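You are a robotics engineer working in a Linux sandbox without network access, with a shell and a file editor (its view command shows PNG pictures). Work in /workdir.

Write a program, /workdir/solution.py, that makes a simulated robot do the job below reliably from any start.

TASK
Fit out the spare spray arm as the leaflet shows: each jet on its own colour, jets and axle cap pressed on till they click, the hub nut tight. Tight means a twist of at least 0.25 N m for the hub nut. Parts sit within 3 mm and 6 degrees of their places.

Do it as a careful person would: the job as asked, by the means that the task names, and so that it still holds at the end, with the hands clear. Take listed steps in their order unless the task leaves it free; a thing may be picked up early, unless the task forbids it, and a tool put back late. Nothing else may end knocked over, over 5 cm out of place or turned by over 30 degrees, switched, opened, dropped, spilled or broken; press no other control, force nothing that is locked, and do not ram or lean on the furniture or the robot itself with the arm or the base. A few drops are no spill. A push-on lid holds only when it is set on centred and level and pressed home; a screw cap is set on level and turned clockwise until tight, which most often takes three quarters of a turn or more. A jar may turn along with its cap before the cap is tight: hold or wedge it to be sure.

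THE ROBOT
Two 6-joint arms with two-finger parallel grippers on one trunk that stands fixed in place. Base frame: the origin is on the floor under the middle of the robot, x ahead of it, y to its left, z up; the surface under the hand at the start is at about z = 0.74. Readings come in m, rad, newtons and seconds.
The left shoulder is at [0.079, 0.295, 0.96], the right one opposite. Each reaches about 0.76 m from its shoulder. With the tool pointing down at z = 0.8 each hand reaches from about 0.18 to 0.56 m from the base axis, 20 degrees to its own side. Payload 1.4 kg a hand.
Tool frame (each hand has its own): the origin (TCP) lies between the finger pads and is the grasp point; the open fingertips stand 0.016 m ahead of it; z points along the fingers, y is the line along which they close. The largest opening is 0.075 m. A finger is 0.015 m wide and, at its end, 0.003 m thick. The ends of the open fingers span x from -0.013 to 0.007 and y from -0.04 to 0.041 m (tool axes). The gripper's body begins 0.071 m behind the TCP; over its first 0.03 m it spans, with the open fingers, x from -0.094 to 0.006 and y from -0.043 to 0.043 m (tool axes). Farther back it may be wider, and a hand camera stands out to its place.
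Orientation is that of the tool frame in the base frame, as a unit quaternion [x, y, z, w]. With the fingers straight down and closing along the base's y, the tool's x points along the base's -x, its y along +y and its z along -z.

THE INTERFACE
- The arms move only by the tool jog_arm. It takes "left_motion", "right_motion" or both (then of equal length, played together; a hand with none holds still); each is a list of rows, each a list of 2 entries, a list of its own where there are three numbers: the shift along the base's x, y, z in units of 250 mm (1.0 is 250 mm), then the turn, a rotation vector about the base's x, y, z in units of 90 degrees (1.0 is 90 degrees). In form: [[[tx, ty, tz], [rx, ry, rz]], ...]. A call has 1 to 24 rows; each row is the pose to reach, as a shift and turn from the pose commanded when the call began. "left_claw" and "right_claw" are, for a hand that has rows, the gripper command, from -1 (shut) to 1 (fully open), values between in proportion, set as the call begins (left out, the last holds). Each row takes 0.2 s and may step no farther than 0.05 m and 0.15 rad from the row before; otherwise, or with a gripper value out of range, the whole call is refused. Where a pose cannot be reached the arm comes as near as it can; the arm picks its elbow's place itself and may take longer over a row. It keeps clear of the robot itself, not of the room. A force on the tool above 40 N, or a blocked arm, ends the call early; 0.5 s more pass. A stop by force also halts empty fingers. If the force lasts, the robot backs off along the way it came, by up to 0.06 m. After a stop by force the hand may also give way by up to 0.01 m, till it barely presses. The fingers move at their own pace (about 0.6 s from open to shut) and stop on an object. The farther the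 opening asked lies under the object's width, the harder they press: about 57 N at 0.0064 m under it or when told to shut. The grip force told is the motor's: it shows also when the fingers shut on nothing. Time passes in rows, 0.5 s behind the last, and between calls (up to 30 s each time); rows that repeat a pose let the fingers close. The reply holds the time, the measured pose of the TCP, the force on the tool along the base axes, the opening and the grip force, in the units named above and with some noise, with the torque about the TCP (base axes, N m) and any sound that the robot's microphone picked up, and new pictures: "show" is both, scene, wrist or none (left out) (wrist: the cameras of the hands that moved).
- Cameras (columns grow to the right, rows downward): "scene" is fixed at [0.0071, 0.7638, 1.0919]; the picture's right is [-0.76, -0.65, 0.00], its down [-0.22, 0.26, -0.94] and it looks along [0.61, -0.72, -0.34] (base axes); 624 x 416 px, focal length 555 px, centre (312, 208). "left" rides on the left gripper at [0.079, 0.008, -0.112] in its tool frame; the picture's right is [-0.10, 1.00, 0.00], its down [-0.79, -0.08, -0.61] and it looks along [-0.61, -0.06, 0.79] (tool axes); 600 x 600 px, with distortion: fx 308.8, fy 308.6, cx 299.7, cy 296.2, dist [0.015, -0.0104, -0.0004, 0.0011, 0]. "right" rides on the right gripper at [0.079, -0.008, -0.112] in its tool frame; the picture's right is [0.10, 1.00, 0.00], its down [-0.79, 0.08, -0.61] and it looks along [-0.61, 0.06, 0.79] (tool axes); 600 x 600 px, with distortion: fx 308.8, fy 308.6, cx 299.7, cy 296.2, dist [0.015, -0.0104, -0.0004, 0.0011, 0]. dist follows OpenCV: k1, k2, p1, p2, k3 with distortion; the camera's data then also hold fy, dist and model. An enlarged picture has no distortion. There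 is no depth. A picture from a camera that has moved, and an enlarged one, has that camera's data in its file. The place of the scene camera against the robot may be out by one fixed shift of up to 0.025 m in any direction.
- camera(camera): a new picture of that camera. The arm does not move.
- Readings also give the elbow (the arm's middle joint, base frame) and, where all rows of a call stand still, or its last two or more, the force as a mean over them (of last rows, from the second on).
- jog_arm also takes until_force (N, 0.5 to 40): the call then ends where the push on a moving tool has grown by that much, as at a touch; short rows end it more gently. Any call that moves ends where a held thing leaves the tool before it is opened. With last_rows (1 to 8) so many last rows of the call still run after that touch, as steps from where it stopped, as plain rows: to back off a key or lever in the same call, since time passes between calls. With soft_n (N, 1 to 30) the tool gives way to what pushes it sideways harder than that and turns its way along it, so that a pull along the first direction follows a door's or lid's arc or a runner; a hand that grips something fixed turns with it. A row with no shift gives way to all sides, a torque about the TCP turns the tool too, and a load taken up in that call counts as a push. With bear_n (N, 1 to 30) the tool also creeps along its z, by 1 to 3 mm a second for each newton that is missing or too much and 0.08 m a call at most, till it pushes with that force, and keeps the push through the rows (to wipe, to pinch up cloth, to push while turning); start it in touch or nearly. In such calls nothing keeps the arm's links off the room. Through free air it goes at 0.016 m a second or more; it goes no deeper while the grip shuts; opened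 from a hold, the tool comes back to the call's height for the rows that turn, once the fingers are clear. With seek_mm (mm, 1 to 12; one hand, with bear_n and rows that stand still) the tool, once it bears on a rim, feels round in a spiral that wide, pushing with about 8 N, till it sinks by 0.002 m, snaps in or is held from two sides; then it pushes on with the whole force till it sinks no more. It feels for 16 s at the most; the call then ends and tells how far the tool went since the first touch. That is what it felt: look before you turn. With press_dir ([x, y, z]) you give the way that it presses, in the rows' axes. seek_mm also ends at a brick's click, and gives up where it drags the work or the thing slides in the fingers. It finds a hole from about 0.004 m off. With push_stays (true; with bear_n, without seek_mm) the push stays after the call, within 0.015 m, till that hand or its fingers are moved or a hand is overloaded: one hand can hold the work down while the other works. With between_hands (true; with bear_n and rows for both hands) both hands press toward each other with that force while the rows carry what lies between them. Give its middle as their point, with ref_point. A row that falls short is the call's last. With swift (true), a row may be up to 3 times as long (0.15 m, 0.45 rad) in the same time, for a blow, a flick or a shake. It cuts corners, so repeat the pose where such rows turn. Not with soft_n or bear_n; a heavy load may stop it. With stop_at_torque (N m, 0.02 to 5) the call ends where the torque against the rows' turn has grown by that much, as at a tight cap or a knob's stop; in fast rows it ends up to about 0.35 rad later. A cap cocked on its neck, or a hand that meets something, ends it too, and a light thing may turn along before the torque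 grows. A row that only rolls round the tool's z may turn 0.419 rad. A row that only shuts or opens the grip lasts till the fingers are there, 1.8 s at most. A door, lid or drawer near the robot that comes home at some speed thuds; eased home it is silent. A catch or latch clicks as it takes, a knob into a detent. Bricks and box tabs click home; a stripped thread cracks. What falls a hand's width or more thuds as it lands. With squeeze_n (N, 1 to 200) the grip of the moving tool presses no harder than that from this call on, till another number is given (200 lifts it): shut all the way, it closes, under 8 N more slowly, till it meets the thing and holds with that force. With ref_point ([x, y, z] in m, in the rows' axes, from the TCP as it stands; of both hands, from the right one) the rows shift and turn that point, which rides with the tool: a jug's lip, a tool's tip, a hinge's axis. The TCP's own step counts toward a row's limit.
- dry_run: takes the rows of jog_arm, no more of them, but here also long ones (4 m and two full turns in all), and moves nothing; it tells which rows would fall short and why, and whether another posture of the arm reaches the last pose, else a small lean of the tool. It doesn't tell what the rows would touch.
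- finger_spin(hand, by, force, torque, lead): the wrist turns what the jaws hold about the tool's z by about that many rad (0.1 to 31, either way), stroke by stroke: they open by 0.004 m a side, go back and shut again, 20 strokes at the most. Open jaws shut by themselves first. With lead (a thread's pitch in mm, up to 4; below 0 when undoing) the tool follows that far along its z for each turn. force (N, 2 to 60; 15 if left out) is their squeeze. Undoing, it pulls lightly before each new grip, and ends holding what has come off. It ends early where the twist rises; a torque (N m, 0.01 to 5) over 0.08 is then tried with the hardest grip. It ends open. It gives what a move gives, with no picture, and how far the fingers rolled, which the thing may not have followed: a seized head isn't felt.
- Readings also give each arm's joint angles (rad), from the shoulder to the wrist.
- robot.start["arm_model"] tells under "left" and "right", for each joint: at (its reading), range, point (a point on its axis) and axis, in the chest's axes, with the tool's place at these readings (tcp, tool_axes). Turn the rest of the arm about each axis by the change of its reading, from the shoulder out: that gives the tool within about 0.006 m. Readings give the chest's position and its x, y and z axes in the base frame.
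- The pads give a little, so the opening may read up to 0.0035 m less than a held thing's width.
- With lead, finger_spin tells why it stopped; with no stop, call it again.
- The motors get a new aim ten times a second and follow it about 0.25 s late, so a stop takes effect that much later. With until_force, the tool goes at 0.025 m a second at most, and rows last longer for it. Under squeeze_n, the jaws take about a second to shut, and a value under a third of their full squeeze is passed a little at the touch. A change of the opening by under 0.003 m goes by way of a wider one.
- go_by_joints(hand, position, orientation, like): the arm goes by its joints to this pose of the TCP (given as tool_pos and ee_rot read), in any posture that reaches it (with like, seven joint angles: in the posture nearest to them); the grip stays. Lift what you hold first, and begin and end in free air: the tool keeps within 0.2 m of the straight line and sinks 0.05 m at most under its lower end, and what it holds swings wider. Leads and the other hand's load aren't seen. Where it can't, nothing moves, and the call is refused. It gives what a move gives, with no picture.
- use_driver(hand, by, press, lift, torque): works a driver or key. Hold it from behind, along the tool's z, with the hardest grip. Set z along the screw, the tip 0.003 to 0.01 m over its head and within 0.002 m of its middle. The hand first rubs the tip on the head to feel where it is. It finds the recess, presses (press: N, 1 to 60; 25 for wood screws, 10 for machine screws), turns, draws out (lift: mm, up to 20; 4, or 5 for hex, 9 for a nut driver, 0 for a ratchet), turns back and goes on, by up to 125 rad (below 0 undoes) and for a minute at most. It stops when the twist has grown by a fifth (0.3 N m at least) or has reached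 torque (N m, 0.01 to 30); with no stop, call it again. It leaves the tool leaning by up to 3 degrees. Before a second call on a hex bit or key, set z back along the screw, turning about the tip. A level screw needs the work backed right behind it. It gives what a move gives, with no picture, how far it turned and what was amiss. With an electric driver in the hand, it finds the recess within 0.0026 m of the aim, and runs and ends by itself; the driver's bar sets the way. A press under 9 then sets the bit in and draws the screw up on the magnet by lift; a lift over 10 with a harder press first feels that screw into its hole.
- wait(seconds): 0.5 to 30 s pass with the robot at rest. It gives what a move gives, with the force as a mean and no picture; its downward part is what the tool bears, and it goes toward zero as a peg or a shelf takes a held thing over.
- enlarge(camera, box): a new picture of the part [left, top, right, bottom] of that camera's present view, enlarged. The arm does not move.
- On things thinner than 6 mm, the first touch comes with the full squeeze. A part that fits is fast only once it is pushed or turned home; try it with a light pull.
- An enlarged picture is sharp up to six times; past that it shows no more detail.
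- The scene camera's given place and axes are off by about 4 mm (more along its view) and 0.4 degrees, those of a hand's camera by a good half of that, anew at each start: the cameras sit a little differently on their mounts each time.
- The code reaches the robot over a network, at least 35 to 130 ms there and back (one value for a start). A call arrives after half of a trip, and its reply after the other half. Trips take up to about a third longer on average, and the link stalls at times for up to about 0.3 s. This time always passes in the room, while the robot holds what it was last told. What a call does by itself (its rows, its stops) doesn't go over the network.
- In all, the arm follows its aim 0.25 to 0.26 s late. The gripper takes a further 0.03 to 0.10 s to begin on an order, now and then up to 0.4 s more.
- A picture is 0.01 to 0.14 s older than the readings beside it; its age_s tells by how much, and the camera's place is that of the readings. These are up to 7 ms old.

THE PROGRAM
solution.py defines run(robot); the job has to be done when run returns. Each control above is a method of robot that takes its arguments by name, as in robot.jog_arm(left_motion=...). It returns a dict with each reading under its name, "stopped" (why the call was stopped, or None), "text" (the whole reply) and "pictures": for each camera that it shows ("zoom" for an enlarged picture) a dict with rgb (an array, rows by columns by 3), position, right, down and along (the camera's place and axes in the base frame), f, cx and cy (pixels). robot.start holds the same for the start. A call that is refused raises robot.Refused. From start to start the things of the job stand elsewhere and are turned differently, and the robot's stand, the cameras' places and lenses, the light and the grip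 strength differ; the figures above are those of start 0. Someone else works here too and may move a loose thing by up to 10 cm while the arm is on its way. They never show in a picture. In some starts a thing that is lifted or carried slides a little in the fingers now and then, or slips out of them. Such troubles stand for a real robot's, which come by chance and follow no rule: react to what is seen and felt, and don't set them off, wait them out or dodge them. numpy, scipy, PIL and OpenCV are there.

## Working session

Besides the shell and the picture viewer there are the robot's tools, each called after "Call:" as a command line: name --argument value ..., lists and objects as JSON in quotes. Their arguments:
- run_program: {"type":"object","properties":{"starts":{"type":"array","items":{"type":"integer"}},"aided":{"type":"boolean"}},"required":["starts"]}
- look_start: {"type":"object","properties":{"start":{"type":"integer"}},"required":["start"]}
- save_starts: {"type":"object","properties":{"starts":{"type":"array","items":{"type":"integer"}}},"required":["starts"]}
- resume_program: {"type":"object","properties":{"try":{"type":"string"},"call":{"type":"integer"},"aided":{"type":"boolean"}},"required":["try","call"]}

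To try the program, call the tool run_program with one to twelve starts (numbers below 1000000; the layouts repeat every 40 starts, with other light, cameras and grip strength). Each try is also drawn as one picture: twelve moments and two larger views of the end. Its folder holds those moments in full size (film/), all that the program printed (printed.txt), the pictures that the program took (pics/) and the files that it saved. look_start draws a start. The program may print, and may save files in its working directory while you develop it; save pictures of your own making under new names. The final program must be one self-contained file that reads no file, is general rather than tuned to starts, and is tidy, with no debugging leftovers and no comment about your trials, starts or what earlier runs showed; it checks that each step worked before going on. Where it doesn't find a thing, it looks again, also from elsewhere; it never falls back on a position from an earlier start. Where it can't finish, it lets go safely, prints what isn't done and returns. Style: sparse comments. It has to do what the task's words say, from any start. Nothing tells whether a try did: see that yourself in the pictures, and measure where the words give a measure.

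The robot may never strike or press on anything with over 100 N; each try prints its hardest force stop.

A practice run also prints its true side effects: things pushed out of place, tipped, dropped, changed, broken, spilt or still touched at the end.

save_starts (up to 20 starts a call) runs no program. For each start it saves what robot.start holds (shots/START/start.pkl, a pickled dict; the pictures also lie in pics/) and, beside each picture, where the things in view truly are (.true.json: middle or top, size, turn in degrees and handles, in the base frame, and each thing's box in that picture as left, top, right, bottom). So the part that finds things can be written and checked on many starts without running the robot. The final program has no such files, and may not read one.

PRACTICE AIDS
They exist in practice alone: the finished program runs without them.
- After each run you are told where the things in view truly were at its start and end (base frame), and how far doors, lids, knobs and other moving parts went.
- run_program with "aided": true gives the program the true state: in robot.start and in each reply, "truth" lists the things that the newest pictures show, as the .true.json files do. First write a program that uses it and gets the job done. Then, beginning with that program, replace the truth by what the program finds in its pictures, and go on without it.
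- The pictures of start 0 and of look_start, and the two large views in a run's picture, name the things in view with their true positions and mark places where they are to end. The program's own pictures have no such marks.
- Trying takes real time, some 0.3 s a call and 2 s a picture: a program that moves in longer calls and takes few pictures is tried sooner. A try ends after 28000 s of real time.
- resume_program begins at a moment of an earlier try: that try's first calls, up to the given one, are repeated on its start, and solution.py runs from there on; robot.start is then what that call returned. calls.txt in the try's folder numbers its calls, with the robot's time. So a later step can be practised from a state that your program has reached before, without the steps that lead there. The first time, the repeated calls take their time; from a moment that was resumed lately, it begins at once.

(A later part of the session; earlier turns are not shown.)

```bash
cd /workdir; export OMP_NUM_THREADS=1 OPENBLAS_NUM_THREADS=1; grep -E "held_part.*bush|push_home.*False" runs/025_start28/log.txt | cut -c1-170; for f in runs/025_*/log.txt; do awk -v f=$(basename $(dirname $f)) '/foot_height/{if(!h)h=$5} /push_home/{ if($0~/False/) printf "%s %s %s %s; ", f,$2,$3,h; h=""}' $f; done; echo; grep -B14 -A3 ">press_again" runs/025_start32/log.txt | sed -E 's/ M\([-0-9.,]*\)//' | cut -c1-170; n=$(grep -n "SETBACK in pick" runs/025_start39/log.txt | head -1 | cut -d: -f1); sed -n "$((n-14)),$((n+62))p" runs/025_start39/log.txt | grep -v "^	" | cut -c1-170
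```

```text
 push_home L seat[yellow jet 115] (502.1,-48.4,739.9) = False TRUE(2.0,-2.0,29.0) tilt0 yaw114 arm(515.0,-162.0)0
  held_part v81 bush (508.5,-164.2,804.5) (9.5,0.4,1000.0) = fit(506.9,-164.3,801.5)(0.21,0.04,0.98) s0.51 n87 q0.61 
  held_part v83 bush (507.5,-164.6,803.8) (9.2,2.2,1000.0) = fit(507.3,-164.3,806.7)(-0.20,-0.03,0.98) s0.95 n152 q0.59 
  held_part v85 bush (508.7,-164.9,806.3) (-9.6,8.7,999.9) = None 
  held_part v88 bush (507.6,-164.2,806.7) (-1.8,-0.1,1000.0) = fit(507.4,-164.1,806.9)(-0.00,-0.00,1.00) s0.91 n146 q0.94 
 push_home R seat[washer -150] (498.0,-315.1,739.7) = False TRUE(-0.4,-1.4,46.8) tilt1 yaw-81 arm(516.0,-162.0)-4
 push_home R seat[washer -150] (497.7,-313.6,739.4) = False TRUE(0.6,-1.3,47.8) tilt1 yaw-81 arm(516.0,-162.0)-4
 push_home R seat[washer -150] (498.7,-313.0,739.5) = False TRUE(3.6,-1.1,48.8) tilt1 yaw-81 arm(516.0,-162.0)-4
025_start23 R seat[washer 0.040; 025_start28 L seat[yellow 0.027; 025_start28 R seat[washer 0.041; 025_start28 R seat[washer 0.041; 025_start28 R seat[washer 0.049; 025_start31 L seat[yellow 0.028; 025_start32 R seat[washer 0.040; 
	 r 267.6 n1 (480.5,-80.0,773.8) (18.1,9.3) lag(-1.0,0.4,7.1) (0.0,0.3,0.3) F(-5.6,-2.5,9.9) gap(14.6)   
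  foot_height R (478.3,-80.6,740.1) = 0.018 (-0.4,0.1,15.9)
	 r 268.3 n1 (480.5,-80.3,773.0) (18.1,9.1) lag(-1.2,0.2,9.2) (0.0,0.4,0.3) F(-1.0,0.9,17.6) gap(14.6)   
	 r 269.1 n1 (480.6,-80.4,772.1) (18.1,9.1) lag(-1.4,-0.0,11.3) (0.0,0.4,0.3) F(2.7,0.7,17.8) gap(14.6)   
	 r 269.8 n1 (480.4,-80.6,771.7) (18.1,9.1) lag(-1.8,-0.4,13.9) (0.0,0.4,0.3) F(1.9,0.4,21.1) gap(14.6)   
	 r 270.6 n1 (480.0,-80.3,770.8) (18.1,9.0) lag(-2.5,-0.4,16.0) (-0.1,0.5,0.3) F(-3.8,-3.0,25.3) gap(14.6)   
  foot_height R (478.3,-80.6,740.1) = 0.019 (-0.9,-0.2,12.8)
	 r 271.3 n1 (480.1,-79.5,774.9) (18.1,9.7) lag(0.2,0.9,2.6) (0.2,-0.1,0.3) F(6.3,3.7,5.2) gap(14.6)   
	 r 272.6 n1 (480.5,-80.5,773.9) (18.0,9.7) lag(0.6,-0.2,1.6) (0.1,-0.1,0.2) F(-5.9,-2.6,2.1) gap(24.5)   
	 r 273.9 n4 (480.1,-80.1,801.8) (18.0,9.1) lag(0.1,0.1,-3.8) (-0.1,0.4,0.2) F(0.0,0.3,-1.8) gap(24.5)   
 push_home R seat[blue jet -97] (478.3,-80.6,740.1) = True TRUE(0.0,0.0,17.0) tilt0 yaw-9 arm(479.0,17.0)0
 sight_arm v58 = [(473.1,19.3,740.9) R(0.1,-0.1,-0.1)] 
  part_on_post v59 blue jet (477.9,-77.8,758.7) 0.008 = fit(477.8,-77.3,758.4)(-0.01,-0.01,1.00) s0.93 n113 q0.93 
 height_on R seat[blue jet -97] [(473.1,19.3,740.9) R(0.1,-0.1,-0.1)] = 0.018 h17.7 TRUE(0.0,0.0,17.0) tilt0 yaw-9 arm(479.0,17.0)0
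 >press_again R seat[blue jet -97] t274 c227
	 r 275.5 n3 (476.1,-81.2,800.9) (18.2,9.5) lag(-0.4,-1.2,-1.7) (-0.1,0.5,0.4) F(5.3,2.5,1.5) gap(28.5)   
  sight_arm v60 = [(472.2,20.0,740.4) R(0.1,0.0,-0.0)] 
	 r 277.0 n4 (475.2,-77.5,783.5) (17.9,9.9) lag(-0.4,0.1,0.8) (0.2,0.2,0.1) F(3.6,1.0,0.7) gap(28.5)   
 height_on L seat[red jet 195] [(564.1,-126.3,740.7) R(-0.0,-0.1,0.1)] = 0.018 h18.0 TRUE(0.0,0.0,18.0) tilt0 yaw176 arm(550.0,-128.0)0
>fill seat[blue jet 155] t114 c66
 plan_pick blue jet(415.2,273.1,744.1) w0.98 seat[blue jet 155] = [L (y-32 l25 s5.0 r0) None] 
 resting_part v26 blue jet (415.5,271.9,752.1) [0.744] = fit(415.3,271.6,744.4)(-0.00,0.00,1.00) s0.97 n89 q0.98 
 plan_pick blue jet(415.3,271.6,744.4) w1.00 seat[blue jet 155] [L (y-32 l25 s5.0 r0)] = [L (y-3 l25 s0.0 r0) None] 
 resting_part v27 blue jet (415.3,271.6,752.4) [0.744] = fit(415.6,272.5,744.8)(-0.00,-0.00,1.00) s0.99 n88 q0.99 
 plan_pick blue jet(415.6,272.5,744.8) w1.00 seat[blue jet 155] [L (y-3 l25 s0.0 r0)] = [L (y-3 l25 s0.0 r0) None] 
 >pick L blue jet(415.6,272.5,744.8) w1.00 (y-3 l25 s0.0 r0) t127 c72
SETBACK in pick L blue jet(415.6,272.5,744.8) w1.00 (y-3 l25 s0.0 r0) : the fingers came down on something beside the blue jet t132
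 >free_hands  t132 c75
 plan_pick blue jet(415.6,272.5,744.8) w1.00 seat[blue jet 155] = [L (y-3 l25 s0.0 r0) None] 
 resting_part v29 blue jet (417.2,281.2,752.8) [0.744] = fit(416.6,281.9,744.4)(-0.00,-0.00,1.00) s0.95 n84 q0.97 
 plan_pick blue jet(416.6,281.9,744.4) w1.00 seat[blue jet 155] [L (y-3 l25 s0.0 r0)] = [L (y-34 l30 s5.0 r0) None] 
 resting_part v30 blue jet (416.6,281.9,752.4) [0.744] = fit(416.9,280.8,744.7)(-0.00,0.00,1.00) s0.95 n86 q0.96 
 plan_pick blue jet(416.9,280.8,744.7) w1.00 seat[blue jet 155] [L (y-34 l30 s5.0 r0)] = [L (y-24 l30 s2.5 r0) None] 
 >pick L blue jet(416.9,280.8,744.7) w1.00 (y-24 l30 s2.5 r0) t140 c81
SETBACK in pick L blue jet(416.9,280.8,744.7) w1.00 (y-24 l30 s2.5 r0) : the fingers came down on something beside the blue jet t145
 >free_hands  t145 c84
 plan_pick blue jet(416.9,280.8,744.7) w1.00 seat[blue jet 155] = [L (y-24 l-5 s5.0 r0) -0.087] 
 resting_part v32 blue jet (421.0,280.9,752.7) [0.744] = fit(421.5,281.6,744.3)(-0.00,-0.00,1.00) s0.95 n125 q0.97 
 plan_pick blue jet(421.5,281.6,744.3) w1.00 seat[blue jet 155] [L (y-24 l-5 s5.0 r0)] = [L (y-25 l-5 s5.0 r0) -0.087] 
 >pick L blue jet(421.5,281.6,744.3) w1.00 (y-25 l-5 s5.0 r0) t151 c88
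SETBACK in pick L blue jet(421.5,281.6,744.3) w1.00 (y-25 l-5 s5.0 r0) : the fingers came down on something beside the blue jet t156
 >free_hands  t156 c91
 plan_pick blue jet(421.5,281.6,744.3) w1.00 seat[blue jet 155] = [L (y-35 l20 s5.0 r0) None] 
 resting_part v34 blue jet (425.2,286.9,752.3) [0.744] = fit(425.1,287.4,744.3)(-0.00,0.00,1.00) s0.97 n94 q0.98 
 plan_pick blue jet(425.1,287.4,744.3) w1.00 seat[blue jet 155] [L (y-35 l20 s5.0 r0)] = [L (y4 l40 s0.0 r0) None] 
 resting_part v35 blue jet (425.1,287.4,752.3) [0.744] = fit(425.7,286.5,745.0)(-0.00,-0.00,1.00) s1.00 n80 q1.00 
 plan_pick blue jet(425.7,286.5,745.0) w1.00 seat[blue jet 155] [L (y4 l40 s0.0 r0)] = [L (y4 l40 s0.0 r0) None] 
 >pick L blue jet(425.7,286.5,745.0) w1.00 (y4 l40 s0.0 r0) t165 c97
  held_part v36 blue jet (564.7,28.6,779.6) (-3.6,-3.9,1000.0) = fit(564.7,28.7,779.6)(-0.01,0.00,1.00) s1.00 n90 q1.00 
 measure_load L = None blue jet(8.9,0.1,18.4)(-0.64,0.00,-0.77) w1.00
 sight_arm v37 = [(564.1,-125.3,739.7) R(0.0,-0.0,0.3)] 
 sight_arm v38 = [(564.4,-125.1,740.0) R(0.0,-0.1,0.4)] 
! l 184.3 n1 (563.0,31.1,776.9) (-18.3,40.6) lag(2.1,-1.2,4.5) (-0.0,-0.4,-0.2) F(-0.9,-0.1,4.8) M(0.00,0.02,-0.03) gap(14.3)   ['heard: snap']
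 push_home L seat[blue jet 155] (566.4,29.9,740.1) = True TRUE(1.0,0.0,18.0) tilt0 yaw88 arm(552.0,-129.0)0
```

```bash
cd /workdir; wc -l src/*.py dev/dbg.py
```

```text
   175 src/a_geometry.py
   121 src/b_shapes.py
   440 src/c_vision.py
   319 src/d_bench.py
   324 src/e_hand.py
   598 src/f_job.py
    90 dev/dbg.py
  2067 total
```

```bash
cd /workdir; cat src/f_job.py
```

```text
# ---------------------------------------------------------------- the job

LEANS = np.r_[np.arange(-25, 46, 5), 48, 51, 53, 55] * DEG
SLIDES = np.arange(-7.5, 5.1, 2.5) * MM
FLEX = 0.25 * MM  # per newton: what the arm gives upward beyond its readings
SNUG, TIGHT = 0.38, 0.45  # N m beyond the joints' friction


def openings(shape):
    """The finger gaps for holding a part, for letting go of it and for coming down on it."""
    return shape.width, shape.width + 0.009, min(0.075, 2 * shape.radius + 0.013)


class Job:
    def __init__(self, robot):
        self.calibration = Calibration()
        self.hands = [Hand(robot, name, self.calibration) for name in ("left", "right")]
        self.bench = Bench(self.calibration)
        self.active = None
        self.lost_at = None
        self.sweeps = 0
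        self.failed_grips = []

    # ---- looking

    def park(self, hand):
        yaw = 45 * DEG * hand.side
        hand.travel((shoulder(hand.side) + 0.31 * about_z(yaw)[:, 0], tool_rotation(yaw)), self.bench.room())

    def use(self, hand):
        """Only one hand is over the table at a time."""
        if self.active not in (None, hand):
            self.park(self.active)
        self.active = hand
        return hand

    def nearest_hand(self, point):
        return min(self.hands, key=lambda hand: hand.distance(point))

    def look_at(self, hand, point, height=0.28, aside=0.0):
        room = self.bench.room()
        pose = hand.vantage(point, height, room, aside)
        if pose is None:
            return None
        try:
            self.use(hand).travel(pose, room, opening=None if hand.load else 0.075)
        except Setback:
            hand.check_load()
        return hand.look()

    def sight_arm(self, view, expected=True):
        """Updates the calibration from a view; returns the spray arm's pose for that hand, or None."""
        hand, seats = view.hand, self.bench.seats
        hand.correct(view)
        if hand.load:
            part = hand.carried()
            view.hide_part(part.shape, part.pos, part.axis)
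        pos, rot = self.calibration.arm_pose()
        fit = expected and fit_arm(view, pos, rot, seats, 0.02)
        if not fit or fit.support < 0.7:
            fits = [fit] + [fit_arm(view, pos, about_z(by * DEG) @ rot, seats, 0.02, 0.012) for by in (-3, 0, 3) if expected]
            fit = spot_arm(view, seats) or max(filter(None, fits), key=lambda f: f.support, default=None)
        return self.calibration.update(hand.side, view.reading, view, fit) if fit else None

    def sweep_for_arm(self, hand):
        """Views from high up, until one shows the spray arm; returns them and its rough place."""
        views = []
        for heading, radius in (-35, 0.36), (-10, 0.4), (-55, 0.36), (-30, 0.27), (-60, 0.42), (15, 0.33):
            yaw = heading * DEG * hand.side
            pose = shoulder(hand.side) + radius * about_z(yaw)[:, 0], tool_rotation(yaw)
            self.use(hand).travel(hand.nearest_in_reach(*pose), self.bench.room(), opening=None if hand.load else 0.075)
            views.append(hand.look())
            fit = spot_arm(views[-1], self.bench.seats)
            if fit:
                return views, fit.pos * [1, 1, 0] + TABLE * UP
        raise Setback("the spray arm is not to be seen")

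    def survey(self):
        """Calibrates each hand on the spray arm and charts the table."""
        for hand in self.hands:
            self.park(hand)
        views = []
        for hand in self.hands[::-1]:
            own, hub = self.sweep_for_arm(hand)
            for x, y in (-0.17, 0.14), (-0.17, 0.4), (0.14, 0.42), (0.14, 0.2):
                own.append(self.look_at(hand, hub + [x, y * hand.side, 0]))
            own = [hand.wide] + [view for view in own if view]
            hand.camera_shift = camera_shift(own)
            for view in own:
                self.sight_arm(view, expected=False)
            for y, aside in (0.05, 0), (0.1, 40), (0.1, -40):
                view = self.look_at(hand, hub + [0, y * hand.side, 0], 0.2, aside * DEG * hand.side)
                if view:
                    self.sight_arm(view)
                    own.append(view)
            hand.gains = white_balance(map(hand.correct, own), self.calibration.arm_pose())
            views += own
        self.bench.chart([view.hand.correct(view) for view in views])

    def candidates(self, seat, least):
        """The sightings that may be a part for this seat, the handiest first."""
        parts = sorted((p for p in self.bench.parts if p.kind == seat.kind and p.weight > least),
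                       key=lambda p: -p.weight)[:self.bench.still_wanted(seat.kind)]
        hand = self.nearest_hand(seat.point(self.calibration.arm_pose(), 0))
        return sorted(parts, key=lambda p: abs(hand.distance(p.pos) - 0.4) - 0.2 * p.weight
                      + 0.3 * ((p.pos[1] - self.calibration.arm_pose()[0][1]) * seat.xy[1] < 0))

    def scan_round(self, spot, seat):
        height, aside = ((0.26, 0), (0.21, 30), (0.24, -30))[self.sweeps % 3]
        view = self.look_at(self.nearest_hand(spot), np.r_[spot[:2], TABLE], height, aside * DEG)
        if view:
            self.sight_arm(view)
            self.bench.scan(view.hand.correct(view), seat.kind)

    def search(self, seat):
        """A part for this seat; looks round where one was lost or glimpsed, then all over the table."""
        arm = self.calibration.arm_pose()
        last = seat.point(arm, 0)
        if self.lost_at is not None:
            last, self.lost_at = self.lost_at, None
            self.scan_round(last, seat)
        spots = sorted(arm[0] + grid([-0.2, -0.03, 0.16], np.arange(-0.5, 0.51, 0.2) + 0.1 * (self.sweeps % 2), [0]),
                       key=lambda spot: norm(spot - last) + 0.3 * (self.nearest_hand(spot) is not self.nearest_hand(last)))
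        for spot in [part.pos for part in self.candidates(seat, 0)] + spots:
            if self.candidates(seat, 0.35) or self.sweeps > 5:
                break
            self.scan_round(spot, seat)
        else:
            self.sweeps += 1
        for part in self.candidates(seat, 0.35) or self.candidates(seat, 0):
            return part
        raise Setback(f"no {seat.kind} is to be seen")

    def hover_over(self, hand, part, stance, rise, opening):
        """Comes over a loose part so that the camera sees it past the robot's own plate."""
        room = self.bench.room()
        pos, rot = hand.nearest_in_reach(*raised(part.grip_pose(stance), rise))
        points = hand.outline([opening]) @ rot.T
        for _ in range(16):
            if behind_plate(part.hull(), pos + rot @ hand.mount()[0]).any():
                pos = pos + 0.005 * AHEAD
                pos[2] = max(pos[2], room.level_under(points + pos) - points[:, 2].min())
        self.use(hand).travel((pos, rot), room, opening=opening)

    def examine(self, hand, part):
        """Measures a loose part in a close view, however it lies."""
        view = hand.look_closely(part.middle(), part.shape.radius + 0.02)
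        found = self.bench.find_resting(view, part.kind, part.middle())
        if found is None or self.bench.mistaken(view, found):
            self.bench.refute(part)
            self.lost_at = part.pos
            raise Setback(f"the {part.kind} is not where it was seen")
        part.pos, part.axis, part.weight = found.pos, found.axis, 1.0
        self.bench.clear_under(part)

    def measure_load(self, hand):
        """Finds how the load sits in the fingers."""
        hand.load = Part(hand.load.kind, hand.load.pos * [1, 0, 1], unit(hand.load.axis * [1, 0, 1]))
        part = hand.carried()
        view = hand.look_closely(part.middle(), 1.3 * part.shape.radius + 0.01)
        fit = held_part(view, part.kind, part.pos, part.axis)
        if fit is None:
            raise Setback(f"the {part.kind} sits badly in the fingers")
        hand.load = Part(part.kind, (fit.pos - view.tool[0]) @ view.tool[1], fit.rot[:, 2] @ view.tool[1])

    # ---- picking up and setting down

    def seat_stances(self, hand, seat, leans, room=None):
        arm = self.calibration.arm_pose()
        spot = seat.point(arm, seat.stop + max(seat.shape.bite, 2 * MM))
        others = (placed(np.vstack([STUBS, HUB]), arm) - spot)[:, :2]
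        others = unit(others[(norm(others, axis=1) > 0.01) & (norm(others, axis=1) < 0.17)])

        def blindness(stance):
            """The gripper hides from its camera what lies beyond it."""
            return 0.3 * np.clip(3 - (others @ [np.cos(stance.yaw), np.sin(stance.yaw)] < 0.45).sum(0), 0, 3)

        return hand.stances(spot, openings(seat.shape)[1:2], room or self.bench.room_at(seat), leans,
                            rise=seat.top - seat.stop + 0.012, drawback=blindness)

    def pick_stances(self, hand, part, leans, yaws=None, roll=0.0):
        spot, room = part.grip_spot(roll), self.bench.room_round(part)
        spot[2] = max(spot[2], self.bench.floor(spot) + 2.5 * MM)
        heading = bearing(spot, hand.side)
        if yaws is None and room.walls:
            square = turn_of(room.walls[0][0][1])[2] + np.arange(-180, 180, 10) * DEG
            yaws = square[np.abs(wrap(square - heading)) < 115 * DEG]
        cramped = room.walls or spot[0] < 0.23 or hand.distance(spot) > 0.66

        def poor_hold(stance):
            return 3 * (pad_rise(stance.lean, stance.slide) / part.shape.flank) ** 2 + 40 * abs(stance.slide)

        return hand.stances(spot, np.linspace(*openings(part.shape)[::2], 1 if roll else 3), room, leans, yaws,
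                            [1.5 * MM] if roll else SLIDES if cramped else [0.0], roll, drawback=poor_hold)

    def plan_pick(self, part, seat, present=None):
        """Hand and stance for picking a part, and the lean for setting it down if it needs a new grip."""
        def likeness_to(other):
            return (hand is other[0]) * max(0, 1 - abs(wrap(stance.yaw - other[1].yaw)) - 2 * abs(stance.lean - other[1].lean))

        plans = []
        for hand in self.hands:
            if hand.distance(part.pos) < 0.77:
                for cost, stance, put_lean in self.carryings(hand, part, seat) if part.axis is UP else self.rightings(hand, part):
                    cost += sum(1.5 * likeness_to(grip) for grip in self.failed_grips if norm(grip[2] - part.pos) < 0.03)
                    if present:
                        cost += 1.5 * (hand is not present[0]) - 0.5 * likeness_to(present)
                    plans.append((cost + 0.3 * (hand is not self.active), hand, stance, put_lean))
        if not plans:
            self.bench.refute(part)
            raise Setback(f"the {part.kind} is out of reach")
        return min(plans, key=lambda plan: plan[0])[1:]

    def carryings(self, hand, part, seat):
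        """Ways to take an upright part to its seat, or else to a place in between."""
        seating = {stance.lean: cost for cost, stance in self.seat_stances(hand, seat, LEANS[LEANS < 41 * DEG])}
        detour = 3 + 4 * part.regrips
        for cost, stance in self.pick_stances(hand, part, LEANS):
            if seating.get(stance.lean, np.inf) < detour:
                yield cost + seating[stance.lean], stance, None
            else:
                yield cost + detour, stance, stance.lean
        # Rolled, the hand keeps its camera off the table and can lean out further.
        if hand.distance(part.pos) > 0.67 and part.width < 0.025:
            for roll in np.array([25, 33, 41, 50]) * DEG * hand.side:
                for cost, stance in self.pick_stances(hand, part, np.arange(55, 69, 1.5) * DEG, roll=roll):
                    yield cost + detour + 6 * roll**2, stance, 52 * DEG

    def rightings(self, hand, part):
        """Ways to tip a fallen part up by a change of lean, or else to move it to a better place."""
        tilt, heading = angle_between(part.axis, UP), np.arctan2(part.axis[1], part.axis[0])
        for way, limit in (1, 52 * DEG), (-1, -58 * DEG):
            yaws = None if tilt > 160 * DEG else [heading + (way < 0) * np.pi]
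            for cost, stance in self.pick_stances(hand, part, np.r_[np.r_[-40, -35, -30] * DEG, LEANS], yaws):
                change = np.clip(way * (limit - stance.lean), 0, tilt)
                if tilt - change < 0.75 * np.arctan2(2 * part.shape.radius, part.shape.height):
                    cost += 4 * (tilt - change) + 8 * max(0, -stance.lean - way * change - 40 * DEG)
                elif tilt > 140 * DEG:
                    cost += 10 * (tilt - change)
                else:
                    cost, change = cost + 10, 0
                yield cost, stance, stance.lean + way * change
        if 80 * DEG < tilt < 125 * DEG:
            for cost, stance in self.pick_stances(hand, part, LEANS, heading + np.array([90, -90]) * DEG):
                yield cost + 12, stance, stance.lean

    def pick(self, hand, part, stance):
        """From above the part: down, shut and up."""
        pose = part.grip_pose(stance)
        flat = part.shape.bite < 0 and part.grip_spot()[2] < self.bench.floor(part.pos) + 4 * MM
        slack = min(hand.leeway(*raised(pose, 0.02))[0], 0.012)
        over = hand.nearest_in_reach(*raised(pose, hand.pose()[0][2] - pose[0][2]), slack, 0.002)
        hand.go(over, raised(pose, 0.02), raised(pose, 0.005), step=0.008, opening=openings(part.shape)[1 if stance.roll else 2])
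        if not hand.lower(np.zeros(3), pose[0] - UP * 0.005 * flat, 0.003):
            hand.ease_off()
            if hand.pose()[0][2] > pose[0][2] + 0.004:
                raise Setback(f"the fingers came down on something beside the {part.kind}")
        pos, rot = hand.pose()
        hand.grip(0)
        axis, width = part.axis @ rot, np.ptp(part.hull() @ rot[:, 1])
        axis = unit(axis * ([1, 0, 1] if abs(axis[1]) < 0.75 else [0, 1, 0]))
        hand.load = Part(part.kind, (part.middle() - pos) @ rot * [1, 0, 1] - axis * part.shape.height / 2, axis)
        hand.load.width = min(width, part.width)
        if hand.gap > (part.width if part.axis is UP and not stance.roll else width) + 0.6 * MM:
            self.let_go(hand, 0.02)
            raise Setback(f"the fingers did not close on the {part.kind} alone")
        self.bench.parts.remove(part)
        hand.check_load()
        hand.shift(UP * 0.02, step=0.007)
        hand.check_load()

    def let_go(self, hand, rise):
        opening, hand.load = hand.load.width + 0.009, None
        hand.ease_off()
        hand.grip(max(opening, hand.gap + 0.009))
        hand.shift(UP * rise, step=0.01)

    def set_down(self, hand, taker, lean=None):
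        """Sets the load on a free place that the taker can reach."""
        load, room = hand.load, self.bench.room()
        lean = yaw_and_lean(hand.pose()[1])[1] if lean is None else lean
        points = np.vstack([load.hull(), hand.outline([load.width])])

        def pose_of(spot, yaw, lean, *_):
            rot = tool_rotation(yaw, lean)
            return spot - np.r_[(rot @ load.middle())[:2], (points @ rot[2]).min()], rot
< truncated lines 287-297 >
...           raise Setback(f"there is no room to set the {load.kind} down")
        pose = min(plans, key=lambda plan: plan[0])[1]
        hand.travel(raised(pose, 0.012), room)
        hand.lower(np.zeros(3), pose[0] - UP * 0.012, 0.003)
        hand.ease_off()
        hand.check_load()
        part = hand.carried()
        if part.axis[2] > 0.7:
            part.pos, part.axis = np.r_[part.pos[:2], TABLE], UP
        self.bench.parts.append(part)
        self.let_go(hand, 0.03)
        return part

    def fetch(self, seat):
        """Returns a hand that holds a part for this seat in a grip fit for putting it on."""
        for _ in range(8):
            part = self.search(seat)
            hand, stance, _ = self.plan_pick(part, seat)
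            seen_at, opening = part.middle(), openings(part.shape)[2]
            self.hover_over(hand, part, stance, 0.06, opening + 0.02)
            self.bench.scan(hand.look(), part.kind)
            if part not in self.candidates(seat, 0):
                self.lost_at = seen_at
                continue
            for _ in range(3):
                rise = max(part.hull()[:, 2].max() + 0.012, TABLE + 0.036) - part.grip_spot()[2]
                self.hover_over(hand, part, stance, rise, opening)
                self.examine(hand, part)
                hand, stance, put_lean = self.plan_pick(part, seat, (hand, stance))
                if hand is self.active and norm(turn_of(part.grip_pose(stance)[1] @ hand.pose()[1].T)) < 13 * DEG:
                    break
            else:
                continue
            self.failed_grips.append((hand, stance, part.pos))
            self.pick(hand, part, stance)
            self.failed_grips.pop()
            if put_lean is None:
                return hand
            taker = hand if part.axis is not UP else self.nearest_hand(seat.point(self.calibration.arm_pose(), 0))
            self.set_down(hand, taker, put_lean).regrips = part.regrips + (part.axis is UP)
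        raise Setback(f"no {seat.kind} could be picked up")

    # ---- putting on

    def find_arm(self, hand):
        """Looks for the spray arm from farther off."""
        view = self.look_at(hand, self.calibration.arm_pose()[0] + [0, 0.05 * hand.side, 0], 0.24)
        if not (view and self.sight_arm(view)):
            self.sight_arm(self.sweep_for_arm(hand)[0][-1])

    def line_up(self, hand, seat):
        """Brings the load upright over the seat's post; returns the post's place at table height."""
        looked_round = False
        for _ in range(6):
            lean = yaw_and_lean(swing(hand.carried().axis, UP) @ hand.pose()[1])[1]
            stances = self.seat_stances(hand, seat, [lean]) or self.seat_stances(hand, seat, [lean + 2 * DEG])
            if not stances:
                raise Setback(f"the {seat.kind} cannot be put on in this grip")
            rot = tool_rotation(*stances[0][1][:2])
            over = seat.point(self.calibration.arm_pose(), seat.top + 0.012)
            if norm(hand.at(hand.load.pos) - over) < 0.02 and norm(turn_of(rot @ hand.pose()[1].T)) < 0.3:
                hand.go((over - rot @ hand.load.pos, rot), step=0.01)
            else:
                hand.travel((over - rot @ hand.load.pos, rot), self.bench.room())
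            self.measure_load(hand)
            arm = self.sight_arm(hand.look()) or looked_round and self.calibration.arm_pose()
            part, looked_round = hand.carried(), not arm
            if not arm:
                self.find_arm(hand)
            elif norm((seat.point(arm, seat.top) - part.pos)[:2]) < 0.006 and part.axis[2] > np.cos(3 * DEG):
                hand.lower(hand.load.pos, seat.point(arm, seat.top + 0.005), 0.002)
                return seat.point(self.sight_arm(hand.look()) or arm, seat.top) - UP * seat.top
        raise Setback(f"the {seat.kind} could not be lined up")

    def foot_height(self, hand, base):
        return hand.at(hand.load.pos)[2] - base[2] + FLEX * max(hand.force[2], 0)

    def push_home(self, hand, seat, base):
        """Sinks the load down the post and leaves it there; if it is held up, lifts it off and returns False."""
        def clicked():
            return seat.clicks and ("snap" in hand.sounds or "click" in hand.sounds)

        bottom = base + UP * (seat.stop - 0.012)
        hand.lower(hand.load.pos, bottom, 0.003, until=clicked)
        if seat.clicks and not clicked() and self.foot_height(hand, base) < seat.top - 0.002:
            hand.lower(hand.load.pos, bottom, 0.003, force=22, until=clicked)
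        hand.check_load()
        seat.clicked = clicked()
        if seat.clicked:
            hand.lower(hand.load.pos, bottom, 0.002)
        elif not -0.007 < self.foot_height(hand, base) - seat.stop < min(0.011, (seat.top - seat.stop) / 2):
            hand.ease_off()
            hand.shift(UP * (seat.top + 0.008 - self.foot_height(hand, base)), step=0.005)
            return False
        self.let_go(hand, seat.top - seat.stop + 0.025)
        seat.filled, seat.level = True, seat.stop
        return True

    def put_on(self, hand, seat):
        for aim in np.array([(0, 0, 0), (0, 0, 0), (1, 0, 0), (-1, 0, 0), (0, 1, 0), (0, -1, 0)]) * MM:
            base = self.line_up(hand, seat) + about_z(yaw_and_lean(hand.pose()[1])[0]) @ aim
            hand.sounds, seat.tried = "", True
            hand.lower(hand.load.pos, base + UP * (seat.top + 0.001), 0.002)
            if self.push_home(hand, seat, base):
                return
        raise Setback(f"the {seat.kind} would not go on")

    def height_on(self, hand, seat, arm):
        """How high the foot of the part on the seat's post is, or None if none shows."""
        view = hand.look_closely(seat.point(arm, (seat.foot + seat.top + seat.shape.height) / 2), seat.shape.radius + 0.022)
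        fit = part_on_post(view, seat.kind, seat.point(arm, seat.foot), seat.top - seat.foot)
        return fit and fit.pos[2] - seat.point(arm, 0)[2]

    def inspect(self, seat):
        """The hand that looked at a seat, and the height of the part there or None."""
        hand, misses = self.active, 0
        for aside in None, 0, 30, -30, 0:
            if aside is None:
                view = hand and hand.look()
            else:
                point = seat.point(self.calibration.arm_pose(), 0)
                hand = self.nearest_hand(point)
                view = self.look_at(hand, point, 0.21, aside * DEG)
            arm = view and self.sight_arm(view)
            if arm and view.sees(seat.point(arm, seat.foot)):
                height = self.height_on(hand, seat, arm)
                misses += not height
                if height or misses > seat.filled and aside is not None:
                    return hand, height
            elif aside == -30:
                self.find_arm(hand)
        raise Setback("the spray arm is not to be seen")

    def take_hold(self, hand, part, stance):
        """Grips a part that sits on the spray arm."""
        pose = part.grip_pose(stance)
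        hand.go(raised(pose, max(0.005, hand.pose()[0][2] - pose[0][2])), raised(pose, 0.005), step=0.008)
        hand.lower(np.zeros(3), pose[0], 0.003)
        hand.ease_off()
        pos, rot = hand.pose()
        hand.grip(0)
        if hand.gap < 0.6 * part.shape.width:
            raise Setback(f"the fingers missed the {part.kind}")
        return Part(part.kind, (part.pos - pos) @ rot, UP @ rot)

    def hover_at(self, hand, seat, stance, room):
        """Comes over a part on its post with open fingers; returns it as this hand finds it."""
        for _ in range(2):
            over = seat.point(self.calibration.arm_pose(), max(seat.top, seat.level + seat.shape.height) + 0.012)
            hand.travel(grip_pose(over, *stance), room, opening=openings(seat.shape)[2])
            arm = self.sight_arm(hand.look())
            moved = norm((seat.point(arm, 0) - over)[:2]) if arm else np.inf
            if moved < 0.006:
                return Part(seat.kind, seat.point(arm, seat.level))
            if moved > 0.02:
                break
        raise Setback("the spray arm is not where it was")

    def press_again(self, hand, seat):
        for _, stance in self.seat_stances(hand, seat, LEANS)[:1]:
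            part = self.hover_at(hand, seat, stance, self.bench.room())
            hand.load, hand.sounds = self.take_hold(hand, part, stance), ""
            seat.filled = False
            if not self.push_home(hand, seat, part.pos - UP * seat.level):
                self.put_on(hand, seat)

    def fill(self, seat):
        """Works at a seat until its part is seen to be home."""
        trouble, pressed = None, False
        for _ in range(24):
            try:
                hand, height = self.inspect(seat) if seat.tried else (None, None)
                seat.tried = seat.filled = bool(height or seat.clicked)
                if not seat.filled:
                    self.put_on(self.fetch(seat), seat)
                elif seat.clicked or height < seat.stop + 0.003 and (pressed or not seat.clicks):
                    if seat.stop > seat.foot:
                        seat.level = height
                        self.tighten(seat)
                    seat.done, seat.level = True, seat.foot
                    return
                else:
                    pressed, seat.level = True, height
                    self.press_again(hand, seat)
            except Setback as setback:
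                trouble = setback
                self.free_hands()
        raise trouble or Setback(f"the {seat.kind} does not sit right")

    def free_hands(self):
        for hand in self.hands:
            hand.ease_off()
            if hand.holds():
                with suppress(Setback):
                    self.set_down(hand, hand)
            if hand.holds():
                hand.lower(np.zeros(3), hand.pose()[0] - 0.15 * UP, 0.004)
            if hand.load:
                self.lost_at = hand.pose()[0]
                self.let_go(hand, 0.02)

    # ---- the nut

    def plan_strokes(self, hand, seat, room):
        """The lean and the widest range of yaws in which the hand can turn the nut."""
        spot = seat.point(self.calibration.arm_pose(), seat.stop)
        yaws = bearing(spot, hand.side) + np.arange(-90, 91, 10) * DEG
        points, best = hand.outline([0.055]), (0, None)
        for lean in np.arange(0, 46, 5) * DEG:
            poses = [grip_pose(spot, yaw, lean) for yaw in yaws]
            costs = [hand.strain(pose, raised(pose, 0.03)) + room.cost(points @ pose[1].T + pose[0]) for pose in poses]
            for i, j in grid(*[np.arange(len(yaws))] * 2):
                if 2 < j - i <= 11 and max(costs[i:j + 1]) < 0.35:
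                    score = 3 + yaws[j] - yaws[i] - 2 * lean - 0.1 * abs(yaws[i] + yaws[j]) - 2 * max(costs[i:j + 1])
                    best = max(best, (score, (lean, yaws[j], yaws[i])), key=lambda b: b[0])
        if best[1] is None:
            raise Setback("there is no room to turn the nut")
        return best[1]

    def hold_arm(self, helper):
        """Holds the spray arm down by the jet at the helper's end."""
        arm, end = self.calibration.arm_pose(), self.bench.seats[0 if helper.side > 0 else len(STUBS) - 1]
        heights = self.bench.room_at(end).heights
        paint(heights, arm[0] + circle(0.115, 0, 24)[0], 0.4)
        for _, stance in self.seat_stances(helper, end, LEANS, Room(heights)):
            self.take_hold(helper, self.hover_at(helper, end, stance, self.bench.room()), stance)
            return helper.shift(-UP * 0.002)
        raise Setback("there is no room to hold the spray arm")

    def tighten(self, seat):
        """One hand holds the spray arm; the other turns the nut."""
        hand = self.nearest_hand(self.calibration.arm_pose()[0])
        helper = self.use(self.hands[hand is self.hands[0]])
        try:
            self.hold_arm(helper)
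            heights = self.bench.room_at(seat).heights
            paint(heights, helper.outline([0.02]) @ helper.pose()[1].T + helper.pose()[0], 0.4)
            lean, first, last = self.plan_strokes(hand, seat, Room(heights))
            nut = self.hover_at(hand, seat, Stance(first, lean), Room(np.maximum(heights, self.bench.heights())))
            self.turn_nut(hand, seat, nut, lean, first, last)
        finally:
            for each in hand, helper:
                each.glide([each.reading], opening=each.gap + 0.012)
                each.shift(UP * 0.03, step=0.01)
                self.park(each)
            self.active = None

    def turn_nut(self, hand, seat, nut, lean, first, last):
        home, idle = nut.pos, [0.15]
        for _ in range(40):
            self.take_hold(hand, nut, Stance(first, lean))
            twist = self.stroke(hand, nut.pos, home, first - last, np.median(idle) + TIGHT)
            yaw = yaw_and_lean(hand.pose()[1])[0]
            hand.glide([hand.reading], opening=0.056)
            if twist < np.median(idle) + TIGHT:
                idle.append(np.clip(twist, 0, 0.3))
            elif seat.level < seat.foot + 0.003:
                return
            hand.go(*[raised(nut.grip_pose(Stance(back, lean)), 0.005)
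                      for back in np.linspace(yaw, first, 2 + int(abs(first - yaw) / 0.11))])
            arm = self.sight_arm(hand.look()) or self.calibration.arm_pose()
            height = self.height_on(hand, seat, arm)
            if not height:
                raise Setback("the nut is not to be seen on the hub")
            nut, seat.level = Part("nut", seat.point(arm, height)), height
        raise Setback("the nut does not get tight")

    def stroke(self, hand, centre, home, angle, twist):
        """Turns the gripped nut clockwise, easing it toward home, up to that twist; returns the twist felt."""
        pos, rot = true_pose(*hand.command, hand.side, self.calibration.errors(hand.side))
        drift = np.clip(home - centre, -0.004, 0.004) * [1, 1, 0]

        def turned(by):
            return hand.motor(centre + about_z(-by) @ (pos - centre) + drift * by / angle - UP * 0.002, about_z(-by) @ rot)

        if hand.glide([turned(by) for by in np.linspace(0, angle, 1 + int(angle / 0.09))[1:]], stop_at_torque=SNUG):
            by = wrap(yaw_and_lean(rot)[0] - yaw_and_lean(hand.pose()[1])[0])
            for by in np.arange(by + 0.03, min(by + 0.4, angle + 0.1), 0.03):
                if hand.play([turned(by)] * 3) or hand.moment[2] >= twist:
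                    break
        return hand.moment[2]

    def work(self):
        self.survey()
        for seat in self.bench.seats:
            self.fill(seat)

    def withdraw(self):
        self.free_hands()
        self.use(None)


def run(robot):
    job = Job(robot)
    try:
        job.work()
    except Setback as setback:
        print(f"Not done: {', '.join(seat.kind for seat in job.bench.seats if not seat.done)} ({setback}).")
    try:
        job.withdraw()
    except Setback as setback:
        print(f"The hands may not be clear ({setback}).")
```

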